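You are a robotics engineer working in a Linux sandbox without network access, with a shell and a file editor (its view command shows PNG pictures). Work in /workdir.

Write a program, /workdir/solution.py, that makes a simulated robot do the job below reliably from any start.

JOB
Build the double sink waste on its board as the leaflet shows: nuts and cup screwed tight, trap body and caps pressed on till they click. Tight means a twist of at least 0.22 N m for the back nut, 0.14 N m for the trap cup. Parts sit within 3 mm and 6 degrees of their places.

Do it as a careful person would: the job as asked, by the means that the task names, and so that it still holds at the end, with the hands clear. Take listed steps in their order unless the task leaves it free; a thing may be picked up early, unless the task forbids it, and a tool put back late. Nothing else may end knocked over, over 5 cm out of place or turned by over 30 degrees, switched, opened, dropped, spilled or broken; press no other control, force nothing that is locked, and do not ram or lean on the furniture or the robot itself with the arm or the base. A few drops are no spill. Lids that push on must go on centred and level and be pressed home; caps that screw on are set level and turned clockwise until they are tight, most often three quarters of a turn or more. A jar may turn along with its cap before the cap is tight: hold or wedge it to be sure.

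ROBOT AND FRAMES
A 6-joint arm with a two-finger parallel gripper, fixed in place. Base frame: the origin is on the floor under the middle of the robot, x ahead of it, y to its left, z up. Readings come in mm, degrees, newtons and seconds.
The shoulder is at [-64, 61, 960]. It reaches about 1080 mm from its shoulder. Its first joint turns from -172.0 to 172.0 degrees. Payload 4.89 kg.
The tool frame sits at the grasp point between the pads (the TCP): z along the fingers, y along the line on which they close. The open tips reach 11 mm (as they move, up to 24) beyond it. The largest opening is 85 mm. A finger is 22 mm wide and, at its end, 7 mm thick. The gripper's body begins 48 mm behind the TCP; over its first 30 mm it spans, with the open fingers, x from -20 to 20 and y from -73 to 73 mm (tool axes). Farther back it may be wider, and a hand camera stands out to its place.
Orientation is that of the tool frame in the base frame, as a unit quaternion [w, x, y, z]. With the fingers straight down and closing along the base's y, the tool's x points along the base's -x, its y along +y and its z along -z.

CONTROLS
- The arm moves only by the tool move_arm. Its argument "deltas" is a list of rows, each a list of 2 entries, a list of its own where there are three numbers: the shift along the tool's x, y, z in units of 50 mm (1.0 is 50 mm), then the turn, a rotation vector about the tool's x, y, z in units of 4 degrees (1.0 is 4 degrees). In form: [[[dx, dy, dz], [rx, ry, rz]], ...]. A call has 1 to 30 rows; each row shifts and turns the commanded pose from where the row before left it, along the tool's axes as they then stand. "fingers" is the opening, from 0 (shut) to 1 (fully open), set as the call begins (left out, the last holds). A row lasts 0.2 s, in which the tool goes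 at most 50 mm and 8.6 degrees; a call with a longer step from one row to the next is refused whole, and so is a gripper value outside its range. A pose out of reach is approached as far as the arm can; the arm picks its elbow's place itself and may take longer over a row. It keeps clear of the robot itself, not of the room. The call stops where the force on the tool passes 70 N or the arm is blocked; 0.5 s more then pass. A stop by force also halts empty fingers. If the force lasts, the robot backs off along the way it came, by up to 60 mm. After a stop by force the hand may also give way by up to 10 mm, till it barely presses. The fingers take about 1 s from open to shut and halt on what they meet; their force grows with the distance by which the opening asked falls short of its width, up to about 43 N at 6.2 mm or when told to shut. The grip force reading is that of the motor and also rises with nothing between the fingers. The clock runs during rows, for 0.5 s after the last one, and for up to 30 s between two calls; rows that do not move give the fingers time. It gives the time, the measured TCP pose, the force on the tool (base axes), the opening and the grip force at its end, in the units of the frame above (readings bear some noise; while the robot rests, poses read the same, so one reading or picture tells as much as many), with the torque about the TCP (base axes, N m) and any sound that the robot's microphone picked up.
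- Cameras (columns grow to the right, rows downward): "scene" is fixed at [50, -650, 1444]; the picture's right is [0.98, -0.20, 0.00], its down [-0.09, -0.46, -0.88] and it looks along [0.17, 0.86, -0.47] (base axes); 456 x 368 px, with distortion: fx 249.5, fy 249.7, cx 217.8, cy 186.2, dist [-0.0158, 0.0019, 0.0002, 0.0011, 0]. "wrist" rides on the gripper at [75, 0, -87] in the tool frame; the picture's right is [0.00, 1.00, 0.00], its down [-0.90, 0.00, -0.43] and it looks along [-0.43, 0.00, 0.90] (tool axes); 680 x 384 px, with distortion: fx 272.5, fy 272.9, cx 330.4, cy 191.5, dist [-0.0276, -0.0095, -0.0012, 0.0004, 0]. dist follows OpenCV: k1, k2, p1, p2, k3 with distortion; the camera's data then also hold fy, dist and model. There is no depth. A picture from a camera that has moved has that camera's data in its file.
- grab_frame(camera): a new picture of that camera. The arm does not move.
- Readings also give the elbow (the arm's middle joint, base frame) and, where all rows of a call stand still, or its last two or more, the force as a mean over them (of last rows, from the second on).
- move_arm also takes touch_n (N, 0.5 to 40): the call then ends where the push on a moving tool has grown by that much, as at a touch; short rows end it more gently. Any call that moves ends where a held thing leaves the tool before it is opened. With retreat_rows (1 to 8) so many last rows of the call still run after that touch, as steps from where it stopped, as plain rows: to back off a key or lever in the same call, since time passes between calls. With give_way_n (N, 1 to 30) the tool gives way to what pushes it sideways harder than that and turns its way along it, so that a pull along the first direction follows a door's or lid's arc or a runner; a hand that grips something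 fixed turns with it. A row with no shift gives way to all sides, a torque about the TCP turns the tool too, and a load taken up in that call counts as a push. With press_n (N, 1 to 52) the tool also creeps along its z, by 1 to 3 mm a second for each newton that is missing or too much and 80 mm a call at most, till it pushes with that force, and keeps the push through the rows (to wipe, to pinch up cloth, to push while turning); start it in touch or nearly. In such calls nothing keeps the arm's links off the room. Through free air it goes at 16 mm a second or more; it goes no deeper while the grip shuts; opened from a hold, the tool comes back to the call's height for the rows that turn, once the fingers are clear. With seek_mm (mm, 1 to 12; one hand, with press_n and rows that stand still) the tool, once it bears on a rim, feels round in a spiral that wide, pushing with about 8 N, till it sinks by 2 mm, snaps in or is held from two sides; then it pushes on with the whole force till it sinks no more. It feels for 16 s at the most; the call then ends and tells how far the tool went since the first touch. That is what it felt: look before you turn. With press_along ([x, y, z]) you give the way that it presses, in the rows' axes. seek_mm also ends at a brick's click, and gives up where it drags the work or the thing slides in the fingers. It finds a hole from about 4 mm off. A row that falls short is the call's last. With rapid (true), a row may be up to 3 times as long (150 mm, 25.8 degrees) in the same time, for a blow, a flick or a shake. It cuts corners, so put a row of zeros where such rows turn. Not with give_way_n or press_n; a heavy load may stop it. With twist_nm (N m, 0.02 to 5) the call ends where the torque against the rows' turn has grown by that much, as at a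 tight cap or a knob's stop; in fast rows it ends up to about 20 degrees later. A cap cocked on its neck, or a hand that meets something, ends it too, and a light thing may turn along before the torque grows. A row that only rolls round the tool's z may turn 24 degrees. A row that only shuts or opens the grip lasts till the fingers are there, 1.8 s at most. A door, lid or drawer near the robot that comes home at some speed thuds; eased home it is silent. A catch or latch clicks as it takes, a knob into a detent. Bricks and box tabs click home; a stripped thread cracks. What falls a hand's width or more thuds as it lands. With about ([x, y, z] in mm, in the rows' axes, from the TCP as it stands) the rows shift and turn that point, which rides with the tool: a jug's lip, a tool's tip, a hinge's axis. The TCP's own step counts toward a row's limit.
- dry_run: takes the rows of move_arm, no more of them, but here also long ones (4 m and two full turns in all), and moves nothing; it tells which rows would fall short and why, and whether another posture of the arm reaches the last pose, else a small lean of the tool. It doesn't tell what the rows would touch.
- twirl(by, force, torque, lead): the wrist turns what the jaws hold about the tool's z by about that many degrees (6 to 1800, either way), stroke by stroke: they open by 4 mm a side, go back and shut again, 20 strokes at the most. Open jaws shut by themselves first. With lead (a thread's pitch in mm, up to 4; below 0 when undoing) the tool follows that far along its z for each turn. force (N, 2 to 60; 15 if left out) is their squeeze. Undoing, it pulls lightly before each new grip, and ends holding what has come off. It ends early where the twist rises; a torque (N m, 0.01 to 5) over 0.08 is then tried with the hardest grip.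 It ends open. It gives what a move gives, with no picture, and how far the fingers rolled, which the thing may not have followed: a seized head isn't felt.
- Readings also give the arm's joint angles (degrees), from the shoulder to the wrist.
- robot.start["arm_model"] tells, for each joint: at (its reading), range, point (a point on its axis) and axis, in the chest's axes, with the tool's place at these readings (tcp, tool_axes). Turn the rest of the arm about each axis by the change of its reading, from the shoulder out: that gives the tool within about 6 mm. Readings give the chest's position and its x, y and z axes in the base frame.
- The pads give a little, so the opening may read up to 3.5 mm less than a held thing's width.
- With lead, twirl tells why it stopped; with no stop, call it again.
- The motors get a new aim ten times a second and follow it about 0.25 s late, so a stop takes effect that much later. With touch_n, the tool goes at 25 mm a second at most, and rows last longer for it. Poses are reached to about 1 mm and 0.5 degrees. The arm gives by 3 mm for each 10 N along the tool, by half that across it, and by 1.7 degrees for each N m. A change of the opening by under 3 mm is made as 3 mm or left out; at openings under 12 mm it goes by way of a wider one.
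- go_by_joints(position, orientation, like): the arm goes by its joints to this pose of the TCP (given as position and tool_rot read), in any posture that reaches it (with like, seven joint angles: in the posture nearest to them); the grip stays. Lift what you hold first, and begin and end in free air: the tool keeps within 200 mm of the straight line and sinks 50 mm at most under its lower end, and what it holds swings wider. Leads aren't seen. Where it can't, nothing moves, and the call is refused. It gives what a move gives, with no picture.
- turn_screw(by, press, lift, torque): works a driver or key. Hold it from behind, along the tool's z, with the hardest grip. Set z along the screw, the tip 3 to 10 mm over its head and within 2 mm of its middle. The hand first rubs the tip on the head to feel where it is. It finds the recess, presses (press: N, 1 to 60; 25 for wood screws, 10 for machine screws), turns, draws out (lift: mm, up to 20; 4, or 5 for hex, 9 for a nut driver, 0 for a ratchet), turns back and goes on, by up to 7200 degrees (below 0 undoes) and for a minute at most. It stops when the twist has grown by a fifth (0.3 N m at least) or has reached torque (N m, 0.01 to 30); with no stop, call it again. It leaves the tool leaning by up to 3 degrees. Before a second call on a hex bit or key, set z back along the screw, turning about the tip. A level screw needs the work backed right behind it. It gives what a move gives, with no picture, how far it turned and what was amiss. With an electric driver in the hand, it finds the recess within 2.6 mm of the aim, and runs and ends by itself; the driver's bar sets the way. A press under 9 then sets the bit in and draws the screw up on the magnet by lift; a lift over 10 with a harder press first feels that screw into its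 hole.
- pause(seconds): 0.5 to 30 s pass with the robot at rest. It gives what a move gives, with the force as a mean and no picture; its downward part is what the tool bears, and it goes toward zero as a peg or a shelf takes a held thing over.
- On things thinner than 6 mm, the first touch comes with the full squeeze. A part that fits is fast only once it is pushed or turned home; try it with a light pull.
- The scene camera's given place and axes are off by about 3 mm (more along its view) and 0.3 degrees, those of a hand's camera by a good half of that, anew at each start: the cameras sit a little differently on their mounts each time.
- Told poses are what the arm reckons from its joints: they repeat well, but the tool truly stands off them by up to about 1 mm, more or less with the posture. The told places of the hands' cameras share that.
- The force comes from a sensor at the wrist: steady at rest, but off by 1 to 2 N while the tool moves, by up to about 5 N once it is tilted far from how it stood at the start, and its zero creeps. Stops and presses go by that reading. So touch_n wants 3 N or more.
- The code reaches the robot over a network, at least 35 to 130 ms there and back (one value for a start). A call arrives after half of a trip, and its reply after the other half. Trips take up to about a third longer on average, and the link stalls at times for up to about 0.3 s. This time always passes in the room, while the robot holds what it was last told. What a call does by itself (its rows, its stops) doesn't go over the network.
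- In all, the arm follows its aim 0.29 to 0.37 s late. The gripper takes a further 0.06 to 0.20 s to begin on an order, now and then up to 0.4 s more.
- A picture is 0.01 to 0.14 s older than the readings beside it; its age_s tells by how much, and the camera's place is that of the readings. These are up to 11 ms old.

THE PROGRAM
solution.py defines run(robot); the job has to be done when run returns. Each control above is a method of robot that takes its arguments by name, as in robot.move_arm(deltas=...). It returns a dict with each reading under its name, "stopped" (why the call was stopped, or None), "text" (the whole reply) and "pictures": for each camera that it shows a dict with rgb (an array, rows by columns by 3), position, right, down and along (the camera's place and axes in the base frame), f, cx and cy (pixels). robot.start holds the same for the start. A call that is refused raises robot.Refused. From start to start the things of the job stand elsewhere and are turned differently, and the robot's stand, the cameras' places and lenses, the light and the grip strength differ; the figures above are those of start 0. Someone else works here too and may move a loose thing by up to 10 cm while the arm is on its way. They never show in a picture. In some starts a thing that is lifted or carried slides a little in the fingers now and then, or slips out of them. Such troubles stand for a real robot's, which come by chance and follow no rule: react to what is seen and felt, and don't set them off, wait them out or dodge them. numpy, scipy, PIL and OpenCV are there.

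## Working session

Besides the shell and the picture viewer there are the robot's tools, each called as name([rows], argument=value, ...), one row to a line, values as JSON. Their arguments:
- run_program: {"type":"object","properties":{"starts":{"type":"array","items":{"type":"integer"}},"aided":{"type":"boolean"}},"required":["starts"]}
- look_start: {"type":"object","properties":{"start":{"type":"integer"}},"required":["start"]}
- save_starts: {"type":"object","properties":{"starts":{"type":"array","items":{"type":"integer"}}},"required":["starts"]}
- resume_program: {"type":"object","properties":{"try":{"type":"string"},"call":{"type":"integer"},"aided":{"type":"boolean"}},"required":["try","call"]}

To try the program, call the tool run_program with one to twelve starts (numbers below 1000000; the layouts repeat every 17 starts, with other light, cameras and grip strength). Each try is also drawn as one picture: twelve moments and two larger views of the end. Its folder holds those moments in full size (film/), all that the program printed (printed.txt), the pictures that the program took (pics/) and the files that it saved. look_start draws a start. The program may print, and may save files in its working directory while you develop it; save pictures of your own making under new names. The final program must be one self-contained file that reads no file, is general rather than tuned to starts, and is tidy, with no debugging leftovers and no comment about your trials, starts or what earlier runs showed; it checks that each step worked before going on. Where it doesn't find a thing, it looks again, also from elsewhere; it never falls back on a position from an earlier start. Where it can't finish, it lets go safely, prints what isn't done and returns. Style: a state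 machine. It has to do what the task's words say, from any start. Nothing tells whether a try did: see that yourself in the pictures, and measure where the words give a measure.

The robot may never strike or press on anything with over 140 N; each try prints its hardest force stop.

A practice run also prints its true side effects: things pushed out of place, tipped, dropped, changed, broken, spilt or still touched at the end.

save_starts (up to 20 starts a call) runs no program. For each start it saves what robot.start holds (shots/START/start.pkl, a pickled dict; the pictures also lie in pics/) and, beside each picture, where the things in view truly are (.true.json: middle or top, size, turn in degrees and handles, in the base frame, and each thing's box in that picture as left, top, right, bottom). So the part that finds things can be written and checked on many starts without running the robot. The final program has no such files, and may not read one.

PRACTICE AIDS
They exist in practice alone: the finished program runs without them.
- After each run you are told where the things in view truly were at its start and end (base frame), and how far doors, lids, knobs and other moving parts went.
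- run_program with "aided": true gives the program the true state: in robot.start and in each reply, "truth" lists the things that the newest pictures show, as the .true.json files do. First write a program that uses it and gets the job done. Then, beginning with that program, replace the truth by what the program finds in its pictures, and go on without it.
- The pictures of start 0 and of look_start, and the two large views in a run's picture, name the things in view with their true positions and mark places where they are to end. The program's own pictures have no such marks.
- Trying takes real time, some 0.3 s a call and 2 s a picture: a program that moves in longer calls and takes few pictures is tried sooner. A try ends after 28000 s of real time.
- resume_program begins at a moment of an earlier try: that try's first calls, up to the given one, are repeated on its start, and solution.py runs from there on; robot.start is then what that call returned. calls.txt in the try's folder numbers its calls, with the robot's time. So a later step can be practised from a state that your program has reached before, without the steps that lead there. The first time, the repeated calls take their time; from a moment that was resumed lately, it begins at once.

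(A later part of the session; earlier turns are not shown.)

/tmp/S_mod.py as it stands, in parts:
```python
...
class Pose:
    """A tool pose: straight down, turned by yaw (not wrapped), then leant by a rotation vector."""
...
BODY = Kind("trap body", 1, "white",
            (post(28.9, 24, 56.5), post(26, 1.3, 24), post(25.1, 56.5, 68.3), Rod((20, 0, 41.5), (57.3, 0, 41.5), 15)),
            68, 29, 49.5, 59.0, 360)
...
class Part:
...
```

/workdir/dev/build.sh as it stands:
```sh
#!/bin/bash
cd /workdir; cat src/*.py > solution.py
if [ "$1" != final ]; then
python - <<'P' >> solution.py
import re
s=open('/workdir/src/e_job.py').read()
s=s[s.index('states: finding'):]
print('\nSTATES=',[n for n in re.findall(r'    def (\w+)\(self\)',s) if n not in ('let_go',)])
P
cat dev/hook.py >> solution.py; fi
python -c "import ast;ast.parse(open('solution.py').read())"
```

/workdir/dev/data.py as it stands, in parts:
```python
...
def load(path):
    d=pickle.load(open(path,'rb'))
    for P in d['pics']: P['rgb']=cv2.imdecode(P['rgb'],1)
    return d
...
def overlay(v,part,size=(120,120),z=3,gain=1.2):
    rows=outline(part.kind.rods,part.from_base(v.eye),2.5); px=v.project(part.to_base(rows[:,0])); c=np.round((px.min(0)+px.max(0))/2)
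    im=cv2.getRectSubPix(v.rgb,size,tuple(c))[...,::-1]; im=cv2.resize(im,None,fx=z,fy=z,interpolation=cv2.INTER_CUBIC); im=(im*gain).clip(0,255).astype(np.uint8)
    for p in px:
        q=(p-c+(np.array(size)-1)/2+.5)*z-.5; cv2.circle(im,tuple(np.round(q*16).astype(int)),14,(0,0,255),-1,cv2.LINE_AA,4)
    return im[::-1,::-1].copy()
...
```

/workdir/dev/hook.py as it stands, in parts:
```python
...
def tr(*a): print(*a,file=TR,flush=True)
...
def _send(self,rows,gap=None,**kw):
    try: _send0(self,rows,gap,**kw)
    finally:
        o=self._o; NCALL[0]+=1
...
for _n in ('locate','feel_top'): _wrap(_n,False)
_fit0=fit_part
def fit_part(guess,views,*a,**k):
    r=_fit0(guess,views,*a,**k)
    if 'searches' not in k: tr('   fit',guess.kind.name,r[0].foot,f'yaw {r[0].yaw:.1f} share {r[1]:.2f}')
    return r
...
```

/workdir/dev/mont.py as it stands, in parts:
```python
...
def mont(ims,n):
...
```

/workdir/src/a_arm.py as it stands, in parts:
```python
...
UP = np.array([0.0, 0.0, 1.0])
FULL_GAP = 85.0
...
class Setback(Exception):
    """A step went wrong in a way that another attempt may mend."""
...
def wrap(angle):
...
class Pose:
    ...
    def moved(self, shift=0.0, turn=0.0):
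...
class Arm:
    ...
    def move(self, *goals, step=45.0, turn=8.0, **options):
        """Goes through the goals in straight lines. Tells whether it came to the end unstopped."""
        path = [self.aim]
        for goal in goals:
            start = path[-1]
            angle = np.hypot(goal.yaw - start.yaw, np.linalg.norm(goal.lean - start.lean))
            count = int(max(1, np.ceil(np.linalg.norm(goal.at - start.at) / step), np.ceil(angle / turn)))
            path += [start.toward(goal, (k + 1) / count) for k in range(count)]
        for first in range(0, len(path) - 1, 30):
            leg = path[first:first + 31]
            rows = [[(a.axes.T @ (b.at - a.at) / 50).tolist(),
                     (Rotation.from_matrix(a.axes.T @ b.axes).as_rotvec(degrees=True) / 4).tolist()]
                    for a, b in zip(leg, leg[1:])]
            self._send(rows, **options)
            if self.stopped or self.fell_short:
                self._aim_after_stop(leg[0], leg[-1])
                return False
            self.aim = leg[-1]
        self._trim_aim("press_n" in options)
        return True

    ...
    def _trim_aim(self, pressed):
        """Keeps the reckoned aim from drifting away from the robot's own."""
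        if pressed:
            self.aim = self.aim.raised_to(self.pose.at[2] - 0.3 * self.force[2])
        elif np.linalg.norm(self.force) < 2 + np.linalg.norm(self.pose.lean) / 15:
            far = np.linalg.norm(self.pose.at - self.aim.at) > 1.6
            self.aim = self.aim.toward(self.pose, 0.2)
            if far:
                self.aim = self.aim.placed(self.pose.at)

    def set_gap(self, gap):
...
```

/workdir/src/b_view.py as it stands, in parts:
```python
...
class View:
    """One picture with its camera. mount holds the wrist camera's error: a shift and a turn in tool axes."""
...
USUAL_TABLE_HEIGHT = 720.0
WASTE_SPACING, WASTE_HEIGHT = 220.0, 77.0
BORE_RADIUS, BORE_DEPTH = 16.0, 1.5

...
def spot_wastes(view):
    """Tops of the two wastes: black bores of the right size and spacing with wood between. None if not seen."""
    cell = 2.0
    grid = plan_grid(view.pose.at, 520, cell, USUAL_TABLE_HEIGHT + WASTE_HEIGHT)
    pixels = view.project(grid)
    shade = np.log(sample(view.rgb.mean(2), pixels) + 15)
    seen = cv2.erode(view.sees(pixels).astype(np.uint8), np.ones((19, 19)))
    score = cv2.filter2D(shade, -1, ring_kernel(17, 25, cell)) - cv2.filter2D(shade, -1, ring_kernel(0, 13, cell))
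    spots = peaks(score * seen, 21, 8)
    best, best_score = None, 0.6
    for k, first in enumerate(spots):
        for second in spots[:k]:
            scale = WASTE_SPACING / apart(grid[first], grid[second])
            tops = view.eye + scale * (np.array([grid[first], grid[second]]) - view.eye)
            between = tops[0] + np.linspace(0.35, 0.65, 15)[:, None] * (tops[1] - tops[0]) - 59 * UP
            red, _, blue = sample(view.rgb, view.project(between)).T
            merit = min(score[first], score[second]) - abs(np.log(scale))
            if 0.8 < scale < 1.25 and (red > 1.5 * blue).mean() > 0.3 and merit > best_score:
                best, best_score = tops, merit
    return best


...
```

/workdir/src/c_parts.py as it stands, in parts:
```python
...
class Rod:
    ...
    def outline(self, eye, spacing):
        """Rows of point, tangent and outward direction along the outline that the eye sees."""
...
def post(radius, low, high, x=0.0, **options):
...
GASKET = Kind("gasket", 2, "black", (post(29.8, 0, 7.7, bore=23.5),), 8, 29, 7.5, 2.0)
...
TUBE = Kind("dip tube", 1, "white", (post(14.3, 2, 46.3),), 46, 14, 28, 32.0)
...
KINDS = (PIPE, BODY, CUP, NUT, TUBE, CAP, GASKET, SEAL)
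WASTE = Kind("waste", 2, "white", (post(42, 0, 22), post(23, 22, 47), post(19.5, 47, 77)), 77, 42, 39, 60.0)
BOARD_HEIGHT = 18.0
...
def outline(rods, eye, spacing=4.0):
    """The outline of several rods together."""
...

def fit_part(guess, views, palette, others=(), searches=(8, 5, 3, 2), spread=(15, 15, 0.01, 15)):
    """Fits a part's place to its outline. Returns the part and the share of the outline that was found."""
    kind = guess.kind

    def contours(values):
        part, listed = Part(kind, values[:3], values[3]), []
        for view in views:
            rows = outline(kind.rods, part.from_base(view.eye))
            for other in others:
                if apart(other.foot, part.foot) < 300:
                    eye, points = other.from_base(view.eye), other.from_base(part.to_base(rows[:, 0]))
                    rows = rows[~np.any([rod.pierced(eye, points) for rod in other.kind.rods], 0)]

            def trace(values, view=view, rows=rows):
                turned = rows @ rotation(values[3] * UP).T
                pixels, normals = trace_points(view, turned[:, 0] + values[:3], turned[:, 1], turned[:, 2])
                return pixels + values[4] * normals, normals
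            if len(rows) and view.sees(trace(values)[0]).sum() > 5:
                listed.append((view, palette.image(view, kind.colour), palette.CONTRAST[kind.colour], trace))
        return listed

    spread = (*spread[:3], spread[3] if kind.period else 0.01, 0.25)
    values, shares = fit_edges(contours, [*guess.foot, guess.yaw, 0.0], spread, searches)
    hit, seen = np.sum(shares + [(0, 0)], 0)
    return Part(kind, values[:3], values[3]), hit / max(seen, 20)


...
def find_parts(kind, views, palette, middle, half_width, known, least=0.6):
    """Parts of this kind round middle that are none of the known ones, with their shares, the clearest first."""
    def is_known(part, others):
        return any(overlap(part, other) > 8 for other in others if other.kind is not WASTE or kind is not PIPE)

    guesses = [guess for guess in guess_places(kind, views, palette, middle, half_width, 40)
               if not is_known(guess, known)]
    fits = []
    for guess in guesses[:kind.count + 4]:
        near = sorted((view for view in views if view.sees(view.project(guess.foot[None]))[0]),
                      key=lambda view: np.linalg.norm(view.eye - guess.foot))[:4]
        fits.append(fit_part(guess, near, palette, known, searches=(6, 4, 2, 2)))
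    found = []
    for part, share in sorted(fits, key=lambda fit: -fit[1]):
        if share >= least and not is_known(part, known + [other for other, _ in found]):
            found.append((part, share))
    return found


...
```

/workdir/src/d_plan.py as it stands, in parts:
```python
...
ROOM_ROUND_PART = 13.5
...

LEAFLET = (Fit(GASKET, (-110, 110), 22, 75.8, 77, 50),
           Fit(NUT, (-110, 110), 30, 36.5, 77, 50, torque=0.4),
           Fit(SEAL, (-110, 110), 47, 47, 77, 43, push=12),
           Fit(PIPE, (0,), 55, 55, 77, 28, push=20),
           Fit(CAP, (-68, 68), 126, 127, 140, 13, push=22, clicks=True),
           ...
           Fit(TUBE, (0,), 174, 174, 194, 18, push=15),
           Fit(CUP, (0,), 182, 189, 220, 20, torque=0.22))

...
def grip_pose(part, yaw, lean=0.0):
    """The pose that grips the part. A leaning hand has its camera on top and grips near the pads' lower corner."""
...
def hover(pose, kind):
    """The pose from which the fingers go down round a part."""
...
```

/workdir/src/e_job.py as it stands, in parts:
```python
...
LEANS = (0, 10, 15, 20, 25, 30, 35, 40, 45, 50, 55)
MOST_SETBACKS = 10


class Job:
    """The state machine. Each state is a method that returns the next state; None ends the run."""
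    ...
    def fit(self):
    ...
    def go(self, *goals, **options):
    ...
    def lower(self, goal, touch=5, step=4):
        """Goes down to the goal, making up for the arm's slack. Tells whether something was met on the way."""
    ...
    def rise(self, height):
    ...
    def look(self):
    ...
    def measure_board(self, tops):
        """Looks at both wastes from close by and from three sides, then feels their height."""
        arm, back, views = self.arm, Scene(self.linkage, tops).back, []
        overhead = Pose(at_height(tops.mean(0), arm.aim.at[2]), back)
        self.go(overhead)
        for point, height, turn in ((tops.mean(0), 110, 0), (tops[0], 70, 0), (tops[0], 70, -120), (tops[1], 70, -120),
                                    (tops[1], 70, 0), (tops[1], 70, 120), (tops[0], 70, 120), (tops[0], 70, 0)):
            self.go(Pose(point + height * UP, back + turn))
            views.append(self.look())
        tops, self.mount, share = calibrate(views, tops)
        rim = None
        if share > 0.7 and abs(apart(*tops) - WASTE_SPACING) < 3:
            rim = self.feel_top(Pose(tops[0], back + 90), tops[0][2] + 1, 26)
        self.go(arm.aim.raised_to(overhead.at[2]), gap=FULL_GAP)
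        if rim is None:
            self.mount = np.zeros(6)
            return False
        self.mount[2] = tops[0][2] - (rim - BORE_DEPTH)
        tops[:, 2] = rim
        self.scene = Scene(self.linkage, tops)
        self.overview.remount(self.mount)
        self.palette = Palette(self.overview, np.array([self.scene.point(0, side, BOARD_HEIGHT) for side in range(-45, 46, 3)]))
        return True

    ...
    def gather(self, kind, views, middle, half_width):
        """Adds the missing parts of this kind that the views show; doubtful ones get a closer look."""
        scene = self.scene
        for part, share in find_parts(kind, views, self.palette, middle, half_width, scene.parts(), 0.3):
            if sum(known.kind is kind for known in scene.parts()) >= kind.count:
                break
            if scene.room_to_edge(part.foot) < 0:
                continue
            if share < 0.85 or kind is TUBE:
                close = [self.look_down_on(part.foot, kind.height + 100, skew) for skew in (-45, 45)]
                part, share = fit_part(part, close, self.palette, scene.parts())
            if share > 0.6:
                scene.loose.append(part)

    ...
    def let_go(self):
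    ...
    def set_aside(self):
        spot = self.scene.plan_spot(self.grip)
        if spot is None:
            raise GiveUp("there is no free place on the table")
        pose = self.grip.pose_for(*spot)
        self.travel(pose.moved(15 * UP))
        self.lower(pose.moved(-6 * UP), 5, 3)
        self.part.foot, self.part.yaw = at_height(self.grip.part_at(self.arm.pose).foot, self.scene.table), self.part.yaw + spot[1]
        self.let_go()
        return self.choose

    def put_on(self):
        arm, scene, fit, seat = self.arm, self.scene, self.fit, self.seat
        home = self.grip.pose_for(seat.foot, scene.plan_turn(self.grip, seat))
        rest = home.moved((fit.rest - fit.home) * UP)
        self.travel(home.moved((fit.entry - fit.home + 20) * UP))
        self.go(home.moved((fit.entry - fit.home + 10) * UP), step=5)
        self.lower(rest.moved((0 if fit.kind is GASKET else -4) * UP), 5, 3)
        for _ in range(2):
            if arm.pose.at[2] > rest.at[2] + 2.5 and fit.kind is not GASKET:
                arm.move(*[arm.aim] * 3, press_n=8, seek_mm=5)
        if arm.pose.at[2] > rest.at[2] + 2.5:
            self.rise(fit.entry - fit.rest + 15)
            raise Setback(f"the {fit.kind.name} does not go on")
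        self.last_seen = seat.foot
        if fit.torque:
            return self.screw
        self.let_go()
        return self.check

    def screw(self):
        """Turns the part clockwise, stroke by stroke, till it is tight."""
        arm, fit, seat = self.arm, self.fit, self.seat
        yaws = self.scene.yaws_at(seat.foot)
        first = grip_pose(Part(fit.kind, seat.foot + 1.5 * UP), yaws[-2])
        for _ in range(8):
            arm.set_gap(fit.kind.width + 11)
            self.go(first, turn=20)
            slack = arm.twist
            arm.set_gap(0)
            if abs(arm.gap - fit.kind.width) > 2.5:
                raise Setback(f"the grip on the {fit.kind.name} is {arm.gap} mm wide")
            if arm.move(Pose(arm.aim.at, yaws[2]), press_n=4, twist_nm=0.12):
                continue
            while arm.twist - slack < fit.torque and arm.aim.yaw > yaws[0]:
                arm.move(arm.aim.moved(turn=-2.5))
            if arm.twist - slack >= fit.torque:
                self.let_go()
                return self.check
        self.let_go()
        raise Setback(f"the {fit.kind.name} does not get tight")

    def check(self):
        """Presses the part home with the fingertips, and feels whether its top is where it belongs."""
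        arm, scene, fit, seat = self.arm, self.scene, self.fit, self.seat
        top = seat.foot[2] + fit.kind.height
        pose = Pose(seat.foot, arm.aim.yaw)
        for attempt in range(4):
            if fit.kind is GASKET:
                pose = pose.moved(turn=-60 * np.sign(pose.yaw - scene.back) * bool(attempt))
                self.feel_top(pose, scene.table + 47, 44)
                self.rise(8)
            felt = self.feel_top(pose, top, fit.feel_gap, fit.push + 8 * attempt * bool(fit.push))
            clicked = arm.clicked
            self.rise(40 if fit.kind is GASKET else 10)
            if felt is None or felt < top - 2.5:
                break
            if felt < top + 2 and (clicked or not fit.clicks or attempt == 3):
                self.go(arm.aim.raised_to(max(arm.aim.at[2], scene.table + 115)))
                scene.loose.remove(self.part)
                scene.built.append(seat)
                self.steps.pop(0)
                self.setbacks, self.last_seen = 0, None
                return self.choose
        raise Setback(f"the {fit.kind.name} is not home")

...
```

```bash
cd /workdir; cut -c1-150 runs/024_start19/trace.txt | sed -n '/^== pick back nut/,$p' | grep -v "PIC\|-> locate" | awk '/== (put_on|screw|check)/{p=1} /== (pick|choose)/{p=0} p||/==/' | head -190
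```

```text
== pick back nut [531.8 210.  717.6]
== put_on back nut [532.  210.3 717.6]
 136  231.8 n3  [532.5, 210.4, 839.1] y29.1 l0.3 F [-0.1 -0.4 -1. ] Mz 0.02 g 57.7   
 137  233.7 n5  [662.4, 190.1, 839.4] y29.1 l0.1 F [-0.3 -0.8 -0.4] Mz 0.01 g 57.7   
 138  235.1 n3  [662.2, 189.9, 828.6] y29.1 l0.1 F [ 0.2  0.2 -0.3] Mz 0.04 g 57.7   
 139  239.9 n20 [661.5, 190.5, 779.0] y29.1 l0.1 F [ 0.  -0.2  0.4] Mz 0.03 g 57.7 {'touch_n': 5} row 20: TOUCH 
== screw back nut [532.  210.3 717.6]
 140  241.2 n2  [661.5, 190.5, 779.1] y29.1 l0.1 F [ 0.1 -0.2 -0.1] Mz 0.02 g 68.2 {'gap': 68.5}  
 141  243.5 n7  [661.7, 189.6, 773.4] y155.2 l0.2 F [ 0.  -0.1 -0.3] Mz 0.04 g 68.2   
 142  245.9 n2  [661.7, 189.4, 773.8] y155.2 l0.1 F [ 0.1 -0.3  0. ] Mz 0.02 g 58.1 {'gap': 0}  
 143  252.7 n30 [660.5, 190.7, 772.1] y-79.9 l0.3 F [-2.4  2.8  2.1] Mz 0.03 g 58.1 {'press_n': 4, 'twist_nm': 0.12}  
 144  254.9 n7  [661.3, 190.6, 771.9] y-134.8 l0.4 F [-0.5  2.3  3.9] Mz 0.04 g 58.1 {'press_n': 4, 'twist_nm': 0.12}  
 145  256.9 n2  [661.3, 190.7, 771.9] y-134.8 l0.4 F [-0.2 -0.1 -0.2] Mz 0.01 g 68.6 {'gap': 68.5}  
 146  260.7 n15 [661.4, 189.6, 773.1] y155.0 l0.2 F [ 0.4  0.  -0.5] Mz 0.02 g 68.6   
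 147  262.2 n2  [661.3, 189.4, 773.3] y155.0 l0.2 F [ 0.2 -0.4 -0.2] Mz 0.01 g 58.5 {'gap': 0}  
 148  269.8 n30 [660.4, 190.6, 771.7] y-79.9 l0.1 F [-3.6  2.3  4.8] Mz 0.06 g 58.5 {'press_n': 4, 'twist_nm': 0.12}  
 149  272.0 n7  [661.0, 190.4, 771.4] y-134.9 l0.2 F [-0.7  1.9  3.5] Mz 0.04 g 58.5 {'press_n': 4, 'twist_nm': 0.12}  
 150  274.0 n2  [661.0, 190.5, 771.4] y-135.0 l0.2 F [ 0.1 -0.4 -0.4] Mz 0.01 g 69.0 {'gap': 68.5}  
 151  277.8 n15 [661.1, 189.5, 772.6] y155.2 l0.2 F [ 0.1  0.  -0.5] Mz 0.02 g 69.0   
 152  280.0 n2  [661.1, 189.5, 772.8] y155.0 l0.2 F [ 0.1 -0.1 -0.4] Mz 0.03 g 58.5 {'gap': 0}  
 153  286.8 n30 [660.3, 190.3, 771.4] y-80.0 l0.2 F [-2.7  2.2  2.8] Mz 0.06 g 58.5 {'press_n': 4, 'twist_nm': 0.12}  
 154  289.0 n7  [660.9, 190.2, 770.8] y-135.0 l0.3 F [-0.4  2.1  4. ] Mz 0.07 g 58.5 {'press_n': 4, 'twist_nm': 0.12}  
 155  290.8 n2  [660.8, 190.2, 770.9] y-135.1 l0.3 F [-0.  -0.5 -0.6] Mz 0.03 g 68.2 {'gap': 68.5}  
 156  294.5 n15 [661.1, 189.3, 772.4] y155.0 l0.2 F [-0.1  0.3 -0.4] Mz 0.0 g 68.2   
 157  296.1 n2  [661.1, 189.2, 772.7] y155.0 l0.2 F [-0.2 -0.  -0.3] Mz 0.01 g 58.5 {'gap': 0}  
 158  302.5 n30 [660.4, 189.9, 771.3] y-57.9 l0.2 F [ 3.6 -1.4 -0.6] Mz -0.13 g 58.1 {'press_n': 4, 'twist_nm': 0.12} row 29: the torque grew by the a
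 159  303.5 n1  [660.4, 189.9, 771.3] y-59.5 l0.2 F [ 2.6 -3.4 -0.8] Mz 0.23 g 58.1   
 160  304.4 n1  [660.4, 190.0, 771.2] y-61.6 l0.3 F [-1.7 -3.8  0.3] Mz 0.3 g 58.1   
 161  305.4 n1  [660.3, 190.1, 771.2] y-64.1 l0.2 F [-1.2 -3.8 -0.6] Mz 0.43 g 58.1   
 162  307.0 n2  [660.3, 190.1, 771.2] y-64.7 l0.2 F [-0.2 -0.5 -0.6] Mz 0.02 g 68.6 {'gap': 69.0}  
 163  308.2 n2  [660.1, 190.2, 793.9] y-64.7 l0.2 F [ 0.  -0.1 -0.5] Mz 0.01 g 68.6   
== check back nut [532.  210.3 717.6]
 164  309.8 n1  [661.3, 190.3, 794.0] y-64.7 l0.2 F [ 0.  -0.8 -0.9] Mz 0.01 g 49.9 {'gap': 50}  
 165  311.0 n2  [661.1, 189.3, 789.1] y-65.3 l0.3 F [ 0.3 -0.1 -0.8] Mz 0.01 g 49.9 {'touch_n': 5}  
 166  312.6 n6  [661.4, 189.6, 786.4] y-65.3 l0.3 F [-0.3 -0.9  0.4] Mz 0.03 g 49.9 {'touch_n': 4} row 5: TOUCH 
   -> feel_top 764.76 
 167  313.6 n1  [661.2, 189.9, 796.4] y-65.3 l0.3 F [ 0.  -0.4 -0.8] Mz 0.0 g 49.9   
 168  314.6 n1  [661.2, 189.9, 796.5] y-65.3 l0.3 F [ 0.  -0.3 -0.8] Mz 0.0 g 49.9 {'gap': 50}  
 169  315.9 n2  [661.1, 189.8, 788.5] y-65.3 l0.3 F [-0.1 -0.3 -0.5] Mz 0.03 g 49.9 {'touch_n': 5}  
 170  317.5 n6  [661.6, 189.5, 786.5] y-65.3 l0.3 F [-0.2 -0.2  0. ] Mz 0.03 g 49.9 {'touch_n': 4} row 5: TOUCH 
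   -> feel_top 764.86 
 171  318.4 n1  [661.2, 189.6, 796.2] y-65.3 l0.5 F [ 0.1 -0.4 -1.1] Mz 0.01 g 49.9   
 172  319.4 n1  [661.2, 189.7, 796.1] y-65.2 l0.4 F [ 0.2 -0.1 -1.3] Mz 0.01 g 49.9 {'gap': 50}  
 173  320.6 n2  [661.3, 189.7, 789.2] y-65.2 l0.4 F [ 0.1 -0.3 -0.4] Mz 0.02 g 49.9 {'touch_n': 5}  
 174  322.2 n6  [661.4, 189.6, 786.2] y-65.2 l0.2 F [ 0.  -0.7 -0.2] Mz 0.02 g 49.9 {'touch_n': 4} row 5: TOUCH 
   -> feel_top 764.56 
 175  323.2 n1  [661.3, 189.7, 796.5] y-65.2 l0.4 F [ 0.1  0.2 -0.9] Mz 0.01 g 49.9   
 176  324.2 n1  [661.3, 189.8, 832.1] y-65.2 l0.4 F [ 0.2 -0.4 -0.7] Mz 0.02 g 49.9   
== choose back nut [532.  210.3 717.6]
== pick back nut [513.2 462.9 717.6]
== put_on back nut [512.7 463.7 717.6]
 185  337.2 n3  [513.9, 463.9, 839.6] y43.7 l0.3 F [-0.1 -0.1 -0.8] Mz 0.0 g 58.1   
 186  339.2 n6  [661.7, 409.5, 839.5] y43.7 l0.1 F [ 0.  -0.4 -0.8] Mz 0.0 g 58.1   
 187  340.5 n3  [661.8, 409.3, 829.1] y43.7 l0.1 F [ 0.2 -0.3 -0.4] Mz 0.02 g 58.1   
 188  344.8 n20 [661.7, 411.0, 787.1] y43.7 l0.1 F [-0.5 -0.6 -0.8] Mz 0.02 g 58.1 {'touch_n': 5} row 18: TOUCH 
 189  351.1 n3  [660.6, 410.1, 778.9] y43.7 l0.9 F [-0.1  0.6  6.2] Mz -0.01 g 58.1 {'press_n': 8, 'seek_mm': 5} row 3: it sank and bears again, or is
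== screw back nut [512.7 463.7 717.6]
 190  352.7 n2  [660.6, 410.1, 778.9] y43.7 l0.9 F [ 0.3 -0.2 -0.5] Mz 0.01 g 69.0 {'gap': 68.5}  
 191  354.9 n7  [661.2, 409.3, 773.4] y173.9 l0.1 F [ 0.1 -0.6 -0.4] Mz 0.03 g 69.0   
 192  357.1 n2  [661.3, 409.8, 773.9] y173.8 l0.2 F [ 0.  -0.4 -0.2] Mz 0.03 g 58.5 {'gap': 0}  
 193  363.9 n30 [660.1, 410.6, 772.3] y-61.2 l0.0 F [-2.5  2.3  1.7] Mz 0.05 g 58.5 {'press_n': 4, 'twist_nm': 0.12}  
 194  366.1 n7  [660.6, 410.7, 771.8] y-116.2 l0.0 F [-3.2  1.8  3.8] Mz 0.04 g 58.5 {'press_n': 4, 'twist_nm': 0.12}  
 195  367.9 n2  [660.5, 410.7, 771.8] y-116.2 l0.1 F [-0.1 -0.2 -0.4] Mz 0.01 g 68.6 {'gap': 68.5}  
 196  371.6 n15 [661.5, 410.0, 773.7] y173.7 l0.2 F [-0.1 -0.6 -0.3] Mz 0.01 g 69.0   
 197  373.4 n2  [661.6, 410.0, 773.4] y173.7 l0.3 F [-0.1 -0.7 -0.3] Mz 0.0 g 58.5 {'gap': 0}  
 198  380.2 n30 [660.1, 410.9, 772.1] y-61.7 l0.4 F [-3.7  1.   4.5] Mz 0.04 g 58.5 {'press_n': 4, 'twist_nm': 0.12}  
 199  382.4 n7  [660.8, 410.8, 771.6] y-116.4 l0.2 F [-2.2  2.   1.2] Mz 0.04 g 58.5 {'press_n': 4, 'twist_nm': 0.12}  
 200  383.7 n2  [660.7, 409.9, 770.5] y-116.4 l0.2 F [-0.7 -0.1  0.1] Mz 0.0 g 69.0 {'gap': 68.5}  
 201  387.6 n15 [661.3, 409.9, 771.7] y173.3 l0.3 F [ 0.  -0.6  0. ] Mz 0.01 g 69.0   
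 202  389.4 n2  [661.3, 409.9, 771.9] y173.3 l0.3 F [ 0.1 -0.4 -0.1] Mz 0.01 g 58.1 {'gap': 0}  
 203  397.0 n30 [660.0, 410.7, 770.5] y-61.8 l0.4 F [-3.6  0.5  4. ] Mz 0.05 g 58.1 {'press_n': 4, 'twist_nm': 0.12}  
 204  399.1 n7  [660.8, 410.7, 770.0] y-116.5 l0.2 F [-4.3  1.3  3.5] Mz 0.04 g 58.1 {'press_n': 4, 'twist_nm': 0.12}  
 205  401.1 n2  [660.7, 410.8, 770.1] y-116.5 l0.4 F [-0.3 -0.6 -0.5] Mz 0.02 g 69.0 {'gap': 68.5}  
 206  405.0 n15 [661.3, 410.2, 772.8] y173.3 l0.2 F [-0.1 -0.9 -0.9] Mz 0.01 g 69.0   
 207  406.8 n2  [661.4, 410.0, 773.3] y173.3 l0.3 F [-0.1 -0.8 -0.5] Mz -0.04 g 57.7 {'gap': 0}  
 208  413.5 n30 [660.5, 410.0, 771.8] y-51.6 l0.3 F [-1.2  1.1 -0.6] Mz -0.85 g 57.3 {'press_n': 4, 'twist_nm': 0.12} row 30: the torque grew by the a
 209  414.4 n1  [660.4, 410.0, 771.6] y-51.3 l0.3 F [ 2.4  1.4 -0.4] Mz 0.54 g 57.3   
 210  416.4 n2  [660.4, 410.1, 771.5] y-52.5 l0.5 F [-0.2 -0.3 -0.5] Mz 0.02 g 69.4 {'gap': 69.0}  
 211  417.6 n2  [660.7, 410.2, 794.5] y-52.5 l0.3 F [-0.5 -0.1 -0.5] Mz 0.0 g 69.4   
== check back nut [512.7 463.7 717.6]
 212  419.2 n1  [661.5, 409.9, 794.3] y-52.5 l0.3 F [-0.4 -0.3 -0.4] Mz 0.0 g 50.3 {'gap': 50}  
 213  420.4 n2  [661.3, 409.1, 789.2] y-53.4 l0.3 F [ 0.  -0.1 -0.5] Mz 0.02 g 50.3 {'touch_n': 5}  
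 214  422.1 n6  [661.5, 409.2, 786.1] y-54.0 l0.1 F [0.2 0.1 0.4] Mz 0.0 g 50.3 {'touch_n': 4} row 5: TOUCH 
   -> feel_top 764.46 
 215  423.0 n1  [661.2, 409.3, 795.6] y-54.0 l0.2 F [-0.3  0.1 -1.3] Mz 0.0 g 50.3   
 216  424.0 n1  [661.2, 409.3, 832.3] y-54.0 l0.2 F [-0.6  0.  -0.4] Mz 0.0 g 50.3   
== choose back nut [512.7 463.7 717.6]
== pick seal ring [573.3  91.7 717.6]
== put_on seal ring [573.6  91.6 717.6]
 225  435.7 n3  [573.8, 91.6, 838.2] y5.5 l0.2 F [-0.3 -0.1 -1. ] Mz 0.0 g 51.5   
 226  437.4 n5  [661.6, 190.0, 838.1] y5.5 l0.2 F [-0.4 -0.5 -0.3] Mz 0.0 g 51.5   
 227  438.6 n2  [661.5, 190.0, 828.4] y5.5 l0.1 F [-0.3 -0.4 -0.2] Mz 0.02 g 51.5   
 228  442.7 n16 [661.4, 189.3, 788.6] y5.5 l0.1 F [ 0.  -0.4 -0.4] Mz 0.02 g 51.5 {'touch_n': 5} row 16: TOUCH 
 229  444.3 n2  [661.4, 189.3, 788.6] y5.5 l0.1 F [-0.2 -0.2 -0.3] Mz 0.03 g 62.4 {'gap': 62.5}  
 230  445.5 n2  [661.4, 189.5, 806.0] y5.5 l0.1 F [-0.2 -0.1 -1.1] Mz -0.01 g 62.4   
== check seal ring [573.6  91.6 717.6]
 231  446.8 n1  [661.4, 189.5, 806.0] y5.5 l0.1 F [-0.3  0.  -1.3] Mz -0.01 g 43.7 {'gap': 43}  
 232  448.0 n2  [661.6, 189.2, 801.2] y5.5 l0.1 F [-0.1  0.1 -0.7] Mz 0.02 g 43.7 {'touch_n': 5}  
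 233  449.6 n6  [661.7, 189.4, 797.3] y5.5 l0.2 F [ 0.1 -0.1 -0.1] Mz 0.03 g 43.7 {'touch_n': 4} row 5: TOUCH 
 234  453.4 n10 [661.9, 190.4, 797.4] y5.5 l0.3 F [-1.4 -0.4 12. ] Mz 0.03 g 40.6 {'press_n': 12}  
   -> feel_top 774.58 
 235  455.0 n1  [661.3, 190.3, 804.9] y5.5 l0.2 F [ 0.4 -0.3 -1. ] Mz 0.01 g 42.9   
 236  456.0 n1  [661.3, 190.4, 832.5] y5.5 l0.2 F [-0.5 -0.1 -0.6] Mz 0.01 g 42.9   
== choose seal ring [573.6  91.6 717.6]
== pick seal ring [571.2 547.2 717.6]
== put_on seal ring [571.1 546.8 717.6]
 245  468.1 n3  [570.5, 546.7, 838.4] y46.5 l0.1 F [-0.2  0.  -0.6] Mz 0.01 g 51.5   
 246  470.1 n6  [661.5, 408.9, 838.1] y46.5 l0.2 F [-0.1  0.1 -0.5] Mz 0.0 g 51.5   
 247  471.2 n2  [661.2, 409.1, 828.3] y46.5 l0.1 F [-0.1  0.  -0.3] Mz 0.01 g 51.5   
 248  475.3 n16 [661.1, 410.4, 788.9] y46.5 l0.1 F [ 0.1 -0.6  0.6] Mz 0.04 g 51.5 {'touch_n': 5} row 16: TOUCH 
 249  476.9 n2  [661.0, 410.4, 788.9] y46.5 l0.1 F [ 0.  -0.3  0. ] Mz 0.03 g 62.8 {'gap': 62.5}  
 250  478.1 n2  [660.8, 409.6, 806.4] y46.5 l0.1 F [ 0.  -0.4 -0.4] Mz 0.01 g 62.8   
== check seal ring [571.1 546.8 717.6]
 251  479.4 n1  [660.8, 409.6, 806.5] y46.5 l0.1 F [-0.5  0.2 -0.5] Mz 0.0 g 42.9 {'gap': 43}  
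 252  480.6 n2  [661.8, 409.7, 800.8] y46.5 l0.1 F [-0.4  0.2  0. ] Mz 0.01 g 42.9 {'touch_n': 5}  
 253  482.3 n6  [660.8, 409.6, 797.4] y46.5 l0.0 F [-0.1 -0.3 -0.2] Mz 0.02 g 42.9 {'touch_n': 4} row 5: TOUCH 
 254  485.1 n10 [661.0, 409.5, 797.2] y46.5 l0.2 F [-2.8 -1.9 11.6] Mz 0.01 g 43.3 {'press_n': 12}  
   -> feel_top 774.38 
 255  486.1 n1  [660.8, 409.5, 804.9] y46.5 l0.0 F [-0.2  0.  -0.7] Mz -0.02 g 42.9   
 256  487.0 n1  [660.5, 409.6, 832.7] y46.5 l0.1 F [-0.1 -0.1 -0.7] Mz 0.0 g 42.9   
== choose seal ring [571.1 546.8 717.6]
== pick twin pipe [770.3 386.9 717.6]
== put_on twin pipe [770.1 387.6 717.6]
 265  498.3 n3  [769.7, 387.3, 912.0] y5.3 l0.0 F [-0.2  0.3 -1.7] Mz 0.01 g 38.6   
 266  500.1 n5  [661.8, 299.7, 912.3] y0.2 l0.1 F [ 0.  -0.2 -1.1] Mz 0.0 g 38.6   
 267  501.2 n2  [661.2, 299.7, 902.6] y0.3 l0.1 F [-0.3 -0.2 -1.5] Mz 0.02 g 38.6   
 268  504.8 n13 [661.4, 300.0, 870.5] y-0.3 l0.0 F [-0.2  0.4 -0.6] Mz 0.04 g 38.6 {'touch_n': 5} row 13: TOUCH 
 269  506.1 n2  [661.1, 299.3, 871.0] y-0.2 l0.0 F [-0.3  0.1 -0.4] Mz 0.02 g 50.7 {'gap': 50.5}  
 270  507.3 n2  [661.0, 299.0, 900.2] y-0.3 l0.2 F [-0.3  0.  -0.6] Mz 0.01 g 50.7   
== check twin pipe [770.1 387.6 717.6]
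 271  508.7 n1  [661.1, 300.0, 900.1] y-0.2 l0.1 F [-0.5 -0.2 -0.3] Mz 0.01 g 28.1 {'gap': 28}  
 272  509.9 n2  [661.6, 299.1, 894.2] y-0.3 l0.1 F [-0.2 -0.6 -0.7] Mz 0.02 g 28.1 {'touch_n': 5}  
 273  511.5 n6  [661.0, 299.1, 891.1] y0.3 l0.1 F [-0.1 -0.2  0.3] Mz 0.02 g 28.1 {'touch_n': 4} row 5: TOUCH 
 274  514.3 n10 [661.2, 299.4, 890.8] y0.3 l0.3 F [-4.1 -1.4 17.8] Mz 0.04 g 28.9 {'press_n': 20}  
   -> feel_top 866.26 
 275  515.5 n2  [661.1, 299.4, 897.1] y0.2 l0.1 F [-0.4 -0.1 -0.5] Mz 0.0 g 28.1   
 276  516.5 n1  [661.1, 299.5, 897.1] y0.2 l0.1 F [-0.4 -0.2 -0.8] Mz 0.0 g 28.1   
== choose twin pipe [770.1 387.6 717.6]
== pick blanking cap [560.5 310.7 717.6]
== put_on blanking cap [561.2 311.2 717.6]
 286  529.2 n5  [561.1, 311.3, 906.4] y28.8 l0.2 F [-0.2 -0.1 -1. ] Mz -0.01 g 26.5   
 287  531.0 n5  [660.6, 231.9, 907.1] y29.0 l0.4 F [-0.3  0.3 -0.9] Mz 0.02 g 26.5   
 288  532.4 n3  [660.8, 231.6, 896.4] y29.0 l0.4 F [-0.1 -0.1 -0.8] Mz 0.02 g 26.5   
 289  535.3 n11 [661.2, 232.2, 873.5] y28.5 l0.2 F [-0.1 -0.3  0.4] Mz 0.02 g 26.5 {'touch_n': 5} row 11: TOUCH 
 290  536.9 n2  [661.2, 232.2, 873.5] y28.5 l0.2 F [-0.2 -0.3 -0.3] Mz 0.02 g 38.6 {'gap': 38.5}  
 291  538.1 n2  [661.0, 231.9, 899.1] y28.5 l0.2 F [-0.5 -0.3 -0.9] Mz 0.0 g 38.6   
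== check blanking cap [561.2 311.2 717.6]
 292  539.5 n1  [661.1, 231.9, 899.1] y28.5 l0.2 F [-0.6 -0.1 -0.9] Mz -0.01 g 12.9 {'gap': 13}  
 293  540.6 n2  [661.3, 231.8, 892.2] y28.5 l0.2 F [ 0.  -0.3 -0.5] Mz 0.01 g 12.9 {'touch_n': 5}  
 294  542.1 n6  [661.5, 231.2, 889.8] y29.0 l0.4 F [-0.6  0.1  0.9] Mz 0.03 g 12.9 {'touch_n': 4} row 5: TOUCH 
 295  544.9 n10 [661.6, 231.6, 888.3] y29.1 l0.2 F [-4.1 -0.4 18.7] Mz 0.04 g 12.9 {'press_n': 22}  {'heard': 'snap'}
   -> feel_top 863.07 
 296  546.1 n2  [661.3, 231.4, 893.8] y29.0 l0.2 F [-0.3  0.2 -0.5] Mz -0.01 g 12.9   
 297  547.1 n1  [661.3, 231.4, 893.6] y29.1 l0.2 F [-0.1 -0.  -0.7] Mz -0.01 g 12.9   
== choose blanking cap [561.2 311.2 717.6]
== pick blanking cap [534.5 384.3 717.6]
== put_on blanking cap [535.1 385.  717.6]
 307  560.0 n5  [534.9, 384.7, 906.8] y36.1 l0.3 F [-0.3 -0.4 -0.9] Mz 0.0 g 26.5   
 308  561.7 n5  [661.9, 367.5, 906.3] y36.1 l0.3 F [ 0.1 -0.2 -0.4] Mz 0.01 g 26.5   
 309  562.9 n2  [662.0, 367.6, 896.4] y36.1 l0.3 F [-0.4 -0.3 -0.2] Mz 0.02 g 26.5   
 310  565.7 n10 [661.0, 367.8, 873.8] y36.1 l0.0 F [-0.3  0.   0.5] Mz 0.01 g 26.5 {'touch_n': 5} row 10: TOUCH 
 311  567.3 n2  [661.0, 367.8, 873.8] y36.1 l0.0 F [-0.3 -0.1 -0.3] Mz 0.01 g 38.6 {'gap': 38.5}  
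 312  568.5 n2  [661.2, 367.7, 899.6] y36.1 l0.0 F [-0.6  0.  -0.6] Mz 0.01 g 38.6   
== check blanking cap [535.1 385.  717.6]
 313  570.0 n1  [661.2, 367.7, 899.6] y36.1 l0.0 F [-0.5 -0.1 -0.9] Mz 0.0 g 12.9 {'gap': 13}  
 314  571.2 n2  [661.0, 367.0, 891.8] y36.1 l0.0 F [ 0.1 -0.2 -0.3] Mz 0.01 g 12.9 {'touch_n': 5}  
 315  572.8 n6  [661.2, 368.2, 890.0] y36.1 l0.0 F [ 0.  -0.4  0.9] Mz 0.03 g 12.9 {'touch_n': 4} row 5: TOUCH 
 316  575.6 n10 [661.8, 368.5, 888.3] y36.1 l0.2 F [-4.  -1.7 18.8] Mz 0.01 g 12.9 {'press_n': 22}  {'heard': 'snap'}
   -> feel_top 863.07 
 317  576.8 n2  [661.7, 368.4, 892.6] y36.1 l0.0 F [-0.7 -0.2 -0.8] Mz 0.02 g 12.9   
 318  577.7 n1  [661.7, 368.4, 892.8] y36.1 l0.0 F [-0.4  0.1 -0.6] Mz 0.01 g 12.9   
== choose blanking cap [535.1 385.  717.6]
== pick trap body [691.6 599.7 717.6]
== put_on trap body [690.4 599.3 717.6]
 328  592.9 n5  [690.1, 599.0, 965.2] y44.7 l0.3 F [-0.5  0.  -1.4] Mz -0.01 g 49.9   
 329  595.8 n11 [661.5, 299.7, 965.4] y13.7 l0.2 F [-0.3 -0.2 -1.3] Mz 0.0 g 49.9   
 330  597.2 n3  [661.4, 299.6, 955.9] y13.7 l0.2 F [ 0.   0.1 -1.1] Mz 0.01 g 49.9   
 331  600.6 n13 [660.9, 299.8, 926.0] y13.7 l0.2 F [-1.3  0.   1. ] Mz 0.03 g 49.9 {'touch_n': 5} row 13: TOUCH 
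 332  602.2 n2  [660.9, 299.8, 926.0] y13.7 l0.2 F [-0.7 -0.1  0. ] Mz 0.03 g 60.8 {'gap': 61.0}  
 333  603.3 n2  [660.7, 299.6, 946.9] y13.7 l0.2 F [-0.1  0.  -0.7] Mz -0.01 g 61.2   
== check trap body [690.4 599.3 717.6]
 334  605.0 n1  [661.6, 299.5, 947.1] y13.7 l0.2 F [-0.4 -0.4 -0.5] Mz -0.01 g 39.4 {'gap': 39}  
 335  606.1 n2  [661.4, 299.6, 939.4] y13.7 l0.2 F [-0.3 -0.2 -0.4] Mz 0.01 g 38.6 {'touch_n': 5}  
 336  607.6 n6  [661.2, 299.5, 938.5] y13.7 l0.3 F [-0.4  0.   0.1] Mz 0.02 g 39.4 {'touch_n': 4} row 4: TOUCH 
 337  610.4 n10 [661.4, 299.7, 937.4] y13.9 l0.1 F [-4.6 -1.2 26.7] Mz 0.02 g 37.4 {'press_n': 32}  {'heard': 'snap'}
   -> feel_top 914.02 
 338  612.2 n2  [660.5, 299.5, 939.6] y13.9 l0.1 F [-0.2 -0.1 -0.2] Mz -0.01 g 39.4   
 339  613.2 n1  [661.6, 299.7, 939.7] y13.9 l0.1 F [-0.3 -0.2 -0.4] Mz 0.0 g 39.4 {'gap': 39}  
 340  614.3 n2  [661.6, 299.7, 939.7] y13.9 l0.1 F [-0.3 -0.2 -0.4] Mz -0.01 g 39.4 {'touch_n': 5}  
 341  615.9 n6  [661.4, 299.5, 937.1] y13.9 l0.1 F [-0.3  0.   0.2] Mz 0.0 g 39.4 {'touch_n': 4} row 5: TOUCH 
```

```bash
cd /workdir; cut -c1-200 runs/024_start19/trace.txt | sed -n '/^ 341/,/^== search/p'; cut -c1-150 runs/024_start19/trace.txt | grep -A8 "== pick trap body" | grep "fit\|PIC"; python - <<'E'
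import sys; sys.path.insert(0,'dev')
from data import *
d=load('runs/024_start19/log.pkl'); ims=[]
for P in d['pics']:
    if P['part'] and P['part'][0]=='trap body' and P['tag']=='pick':
        v=View(P,Pose(P['at'],P['yaw'],P['lean']),P['gap'],d['mount']); ims.append(overlay(v,Part(BODY,*P['part'][1:]),(260,260),1))
cv2.imwrite('pics/m.png',mont(ims,4)); print(d['mount'])
E
```

```text
 341  615.9 n6  [661.4, 299.5, 937.1] y13.9 l0.1 F [-0.3  0.   0.2] Mz 0.0 g 39.4 {'touch_n': 4} row 5: TOUCH 
 342  618.7 n10 [661.9, 299.4, 937.1] y13.9 l0.4 F [-4.8 -1.7 32.7] Mz -0.02 g 38.2 {'press_n': 40}  
   -> feel_top 913.72 
 343  619.7 n2  [662.3, 299.5, 937.6] y13.9 l0.6 F [-1.5 -0.9  5.5] Mz 0.01 g 36.7  row 2: the held thing left the tool 
!! Setback the arm did not get through: stopped in row 2: the held thing left the tool; the commanded pose is now the measured one
== recover trap body [690.4 599.3 717.6]
 344  621.9 n2  [662.5, 299.4, 937.7] y13.9 l0.6 F [-0.4 -0.1 -0.2] Mz 0.0 g 63.2 {'gap': 63.0}  
 345  622.9 n1  [662.2, 299.5, 944.8] y13.9 l0.6 F [-0.5 -0.2 -0.8] Mz 0.01 g 63.2   
== search trap body [690.4 599.3 717.6]
  58 PIC 22 [754.0, 635.0, 754.0] z[720.0, 788.0] tilt 0 yaw -121.0
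   fit trap body [743.1 643.1 717.6] yaw 38.5 share 0.53
  61 PIC 23 [754.0, 635.0, 754.0] z[720.0, 788.0] tilt 0 yaw -121.0
 322 PIC 42 [702.0, 592.0, 754.0] z[720.0, 788.0] tilt 0 yaw -121.0
   fit trap body [690.7 599.2 717.6] yaw 31.0 share 0.65
[-1.15  0.25  3.02 -0.    0.04 -0.01]
```

View /workdir/pics/m.png

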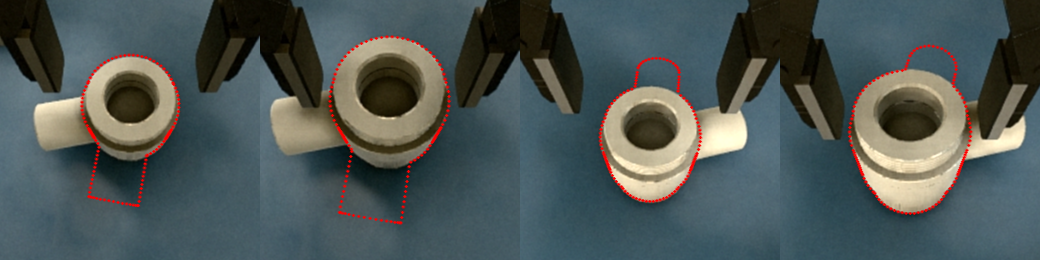

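```bash
cd /workdir; python - <<'E'
def sub(p,*pairs):
    s=open(p).read()
    for a,b in pairs:
        assert s.count(a)==1,(p,a,s.count(a)); s=s.replace(a,b)
    open(p,'w').write(s)
sub('src/a_arm.py',("- 31.9","- 32.3"),("self.pose.at[2] - 0.3 * self.force[2]","self.pose.at[2] - 0.5 * self.force[2]"),
('''            self._send(rows, **options)
            if self.stopped or''','''            self._send(rows, **options)
            if "left the tool" in self.stopped:
                self.aim = self.pose
                return self.move(goals[-1], step=step, turn=turn, **options)
            if self.stopped or'''))
sub('src/b_view.py',("220.0, 77.0","220.0, 75.0"),("BORE_RADIUS, BORE_DEPTH = 16.0, 1.5","BORE_RADIUS = 16.0"),("- 59 * UP","- 57 * UP"))
sub('src/c_parts.py',("post(19.5, 47, 77)), 77,","post(19.5, 47, 75)), 75,"),
('''def fit_part(guess, views, palette, others=(), searches=(8, 5, 3, 2), spread=(15, 15, 0.01, 15)):
    """Fits a part's place to its outline. Returns the part and the share of the outline that was found."""
''','''def fit_outline(guess, views, palette, others, searches, spread):
    """The part moved onto its outline, with the numbers of outline points that lie on an edge and that are in view."""
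'''),
('''    hit, seen = np.sum(shares + [(0, 0)], 0)
    return Part(kind, values[:3], values[3]), hit / max(seen, 20)
''','''    return (Part(kind, values[:3], values[3]), *np.sum(shares + [(0, 0)], 0))


def fit_part(guess, views, palette, others=(), searches=(8, 5, 3, 2), spread=(15, 15, 0.01, 15)):
    """Fits a part's place to the views. Returns the part and the share of its outline that was found."""
    part, hit, seen = fit_outline(guess, views, palette, others, searches, spread)
    if part.kind is BODY:
        turned = [fit_outline(Part(BODY, part.foot, yaw), views, palette, others, (7, 3), (0.3, 0.3, 0.01, 8))
                  for yaw in range(-180, 180, 12)]
        best = max(turned, key=lambda fit: 2 * fit[1] - fit[2])[0]
        part, hit, seen = fit_outline(best, views, palette, others, searches, spread)
    return part, hit / max(seen, 20)
'''),
("fits.append(fit_part(guess, near, palette, known, searches=(6, 4, 2, 2)))","""part, hit, seen = fit_outline(guess, near, palette, known, (6, 4, 2, 2), (15, 15, 0.01, 15))
        fits.append((part, hit / max(seen, 20)))"""))
sub('src/d_plan.py',("22, 75.8, 77, 50","22, 73.5, 75, 50"),("30, 36.5, 77, 50, torque=0.4","30, 36.5, 75, 50, torque=0.5"),("47, 47, 77","47, 47, 75"),("55, 55, 77","55, 55, 75"),("torque=0.22","torque=0.33"))
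sub('src/e_job.py',("tops[0][2] - (rim - BORE_DEPTH)","tops[0][2] - 0.5 - rim"),("tops[0][2] + 1, 26)","tops[0][2] - 1, 26)"),
("            if share < 0.85 or kind is TUBE:","            if share < 0.85 or kind in (TUBE, BODY):"),
('''        for _ in range(8):
            arm.set_gap(fit.kind.width + 11)''','''        free_turn = FREE_TURN
        for _ in range(8):
            arm.set_gap(fit.kind.width + 11)'''),
('''            if arm.move(Pose(arm.aim.at, yaws[2]), press_n=4, twist_nm=0.12):
                continue
''','''            brisk = np.clip(free_turn, 0, arm.aim.yaw - yaws[3])
            free_turn -= brisk
            if all(arm.move(Pose(arm.aim.at, yaw), turn=pace, press_n=4, twist_nm=0.12)
                   for yaw, pace in ((arm.aim.yaw - brisk, 8), (yaws[3], 2)) if arm.aim.yaw - yaw > 2):
                continue
'''),("arm.aim.moved(turn=-2.5)","arm.aim.moved(turn=-2)"),("yaws[-2])","yaws[-1])"),
("MOST_SETBACKS = 10","MOST_SETBACKS = 10\nFREE_TURN = 1030.0"),
("self.rise(40 if fit.kind is GASKET else 10)","self.rise(40 if fit.kind is GASKET else 15)"),
('''        self.let_go()
        return self.check

    def screw''','''        self.let_go()
        return self.square_outlet if fit.kind is BODY else self.check

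    def square_outlet(self):
        """Looks whether the trap body's outlet points to the board's back, and turns it while it is still loose."""
        arm, seat = self.arm, self.seat
        body = Part(BODY, seat.foot + (self.fit.rest - self.fit.home) * UP, seat.yaw)
        for _ in range(4):
            self.go(Pose(body.foot + 125 * UP, seat.yaw), gap=FULL_GAP)
            seen, share = fit_part(body, [self.look()], self.palette, self.scene.built, spread=(1, 1, 1, 15))
            error = wrap(seen.yaw - seat.yaw)
            if share < 0.4:
                break
            if abs(error) < 2.5:
                return self.check
            self.go(hover(grip_pose(body, seat.yaw + error / 2), BODY), gap=BODY.width + ROOM_ROUND_PART)
            self.lower(grip_pose(body, seat.yaw + error / 2))
            arm.set_gap(0)
            self.go(arm.aim.moved(turn=-error), turn=4)
            self.let_go()
        raise Setback("the outlet does not point to the back")

    def screw'''))
s=open('dev/hook.py').read()
s=s.replace("_fit0=fit_part","""_lower0=Job.lower
def _lower(self,goal,*a,**k):
    sl=self.arm.aim.at-self.arm.pose.at; r=_lower0(self,goal,*a,**k)
    tr('   lower slack',sl.round(2).tolist(),'err',(self.arm.pose.at-goal.at).round(2).tolist(),r); return r
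Job.lower=_lower
_fit0=fit_part""").replace("77*UP","75*UP").replace("if 'searches' not in k: tr","tr")
open('dev/hook.py','w').write(s)
E
cat > dev/sub.py <<'E'
def sub(p,*pairs):
    p='/workdir/'+p; s=open(p).read()
    for a,b in pairs:
        assert s.count(a)==1,(p,a,s.count(a)); s=s.replace(a,b)
    open(p,'w').write(s)
E
dev/build.sh
```

```text
(no output)
```

run_program(starts=[19], aided=true)

```text
start 19: the program ran to its end; ended at 307 s after 187 calls; force stops 0; side effects: none; picture: runs/025_start19/film.png
truly, at the start (base frame, mm): twin pipe middle [769.0, 387.0, 766.0], turned -85.0 degrees; gasket middle [553.0, 630.0, 724.0], turned -88.0 degrees; seal ring middle [569.0, 547.0, 724.0], turned -173.0 degrees; gasket middle [553.0, -62.0, 724.0], turned -94.0 degrees; seal ring middle [572.0, 93.0, 724.0], turned -67.0 degrees; dip tube middle [786.0, -50.0, 743.0], turned 33.0 degrees; back nut middle [512.0, 464.0, 727.0], turned 163.0 degrees; blanking cap middle [560.0, 312.0, 729.0], turned 20.0 degrees; back nut middle [531.0, 211.0, 727.0], turned -86.0 degrees; blanking cap middle [533.0, 385.0, 729.0], turned -99.0 degrees; trap body middle [754.0, 635.0, 754.0], turned -121.0 degrees; trap cup middle [669.0, -79.0, 744.0], turned -149.0 degrees
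truly, at the end (base frame, mm): twin pipe middle [769.0, 387.0, 766.0], turned -85.0 degrees; gasket middle [660.0, 411.0, 763.0], turned -88.0 degrees; seal ring middle [569.0, 547.0, 724.0], turned -173.0 degrees; gasket middle [660.0, 190.0, 746.0], turned -113.0 degrees; seal ring middle [572.0, 93.0, 724.0], turned -67.0 degrees; dip tube middle [786.0, -50.0, 743.0], turned 33.0 degrees; back nut middle [512.0, 464.0, 727.0], turned 163.0 degrees; blanking cap middle [560.0, 312.0, 729.0], turned 20.0 degrees; back nut middle [531.0, 211.0, 727.0], turned -86.0 degrees; blanking cap middle [533.0, 385.0, 729.0], turned -99.0 degrees; trap body middle [688.0, 607.0, 754.0], turned -120.0 degrees; trap cup middle [669.0, -79.0, 744.0], turned -149.0 degrees; leaflet middle [924.0, 213.0, 853.0], turned -89.0 degrees
check: the gasket is not home
search: the gasket is not to be found
not done: gasket
not done: back nut
not done: back nut
not done: seal ring
not done: seal ring
not done: twin pipe
not done: blanking cap
not done: blanking cap
not done: trap body
not done: dip tube
not done: trap cup
calls 187 time 306.9 cpu 40
```

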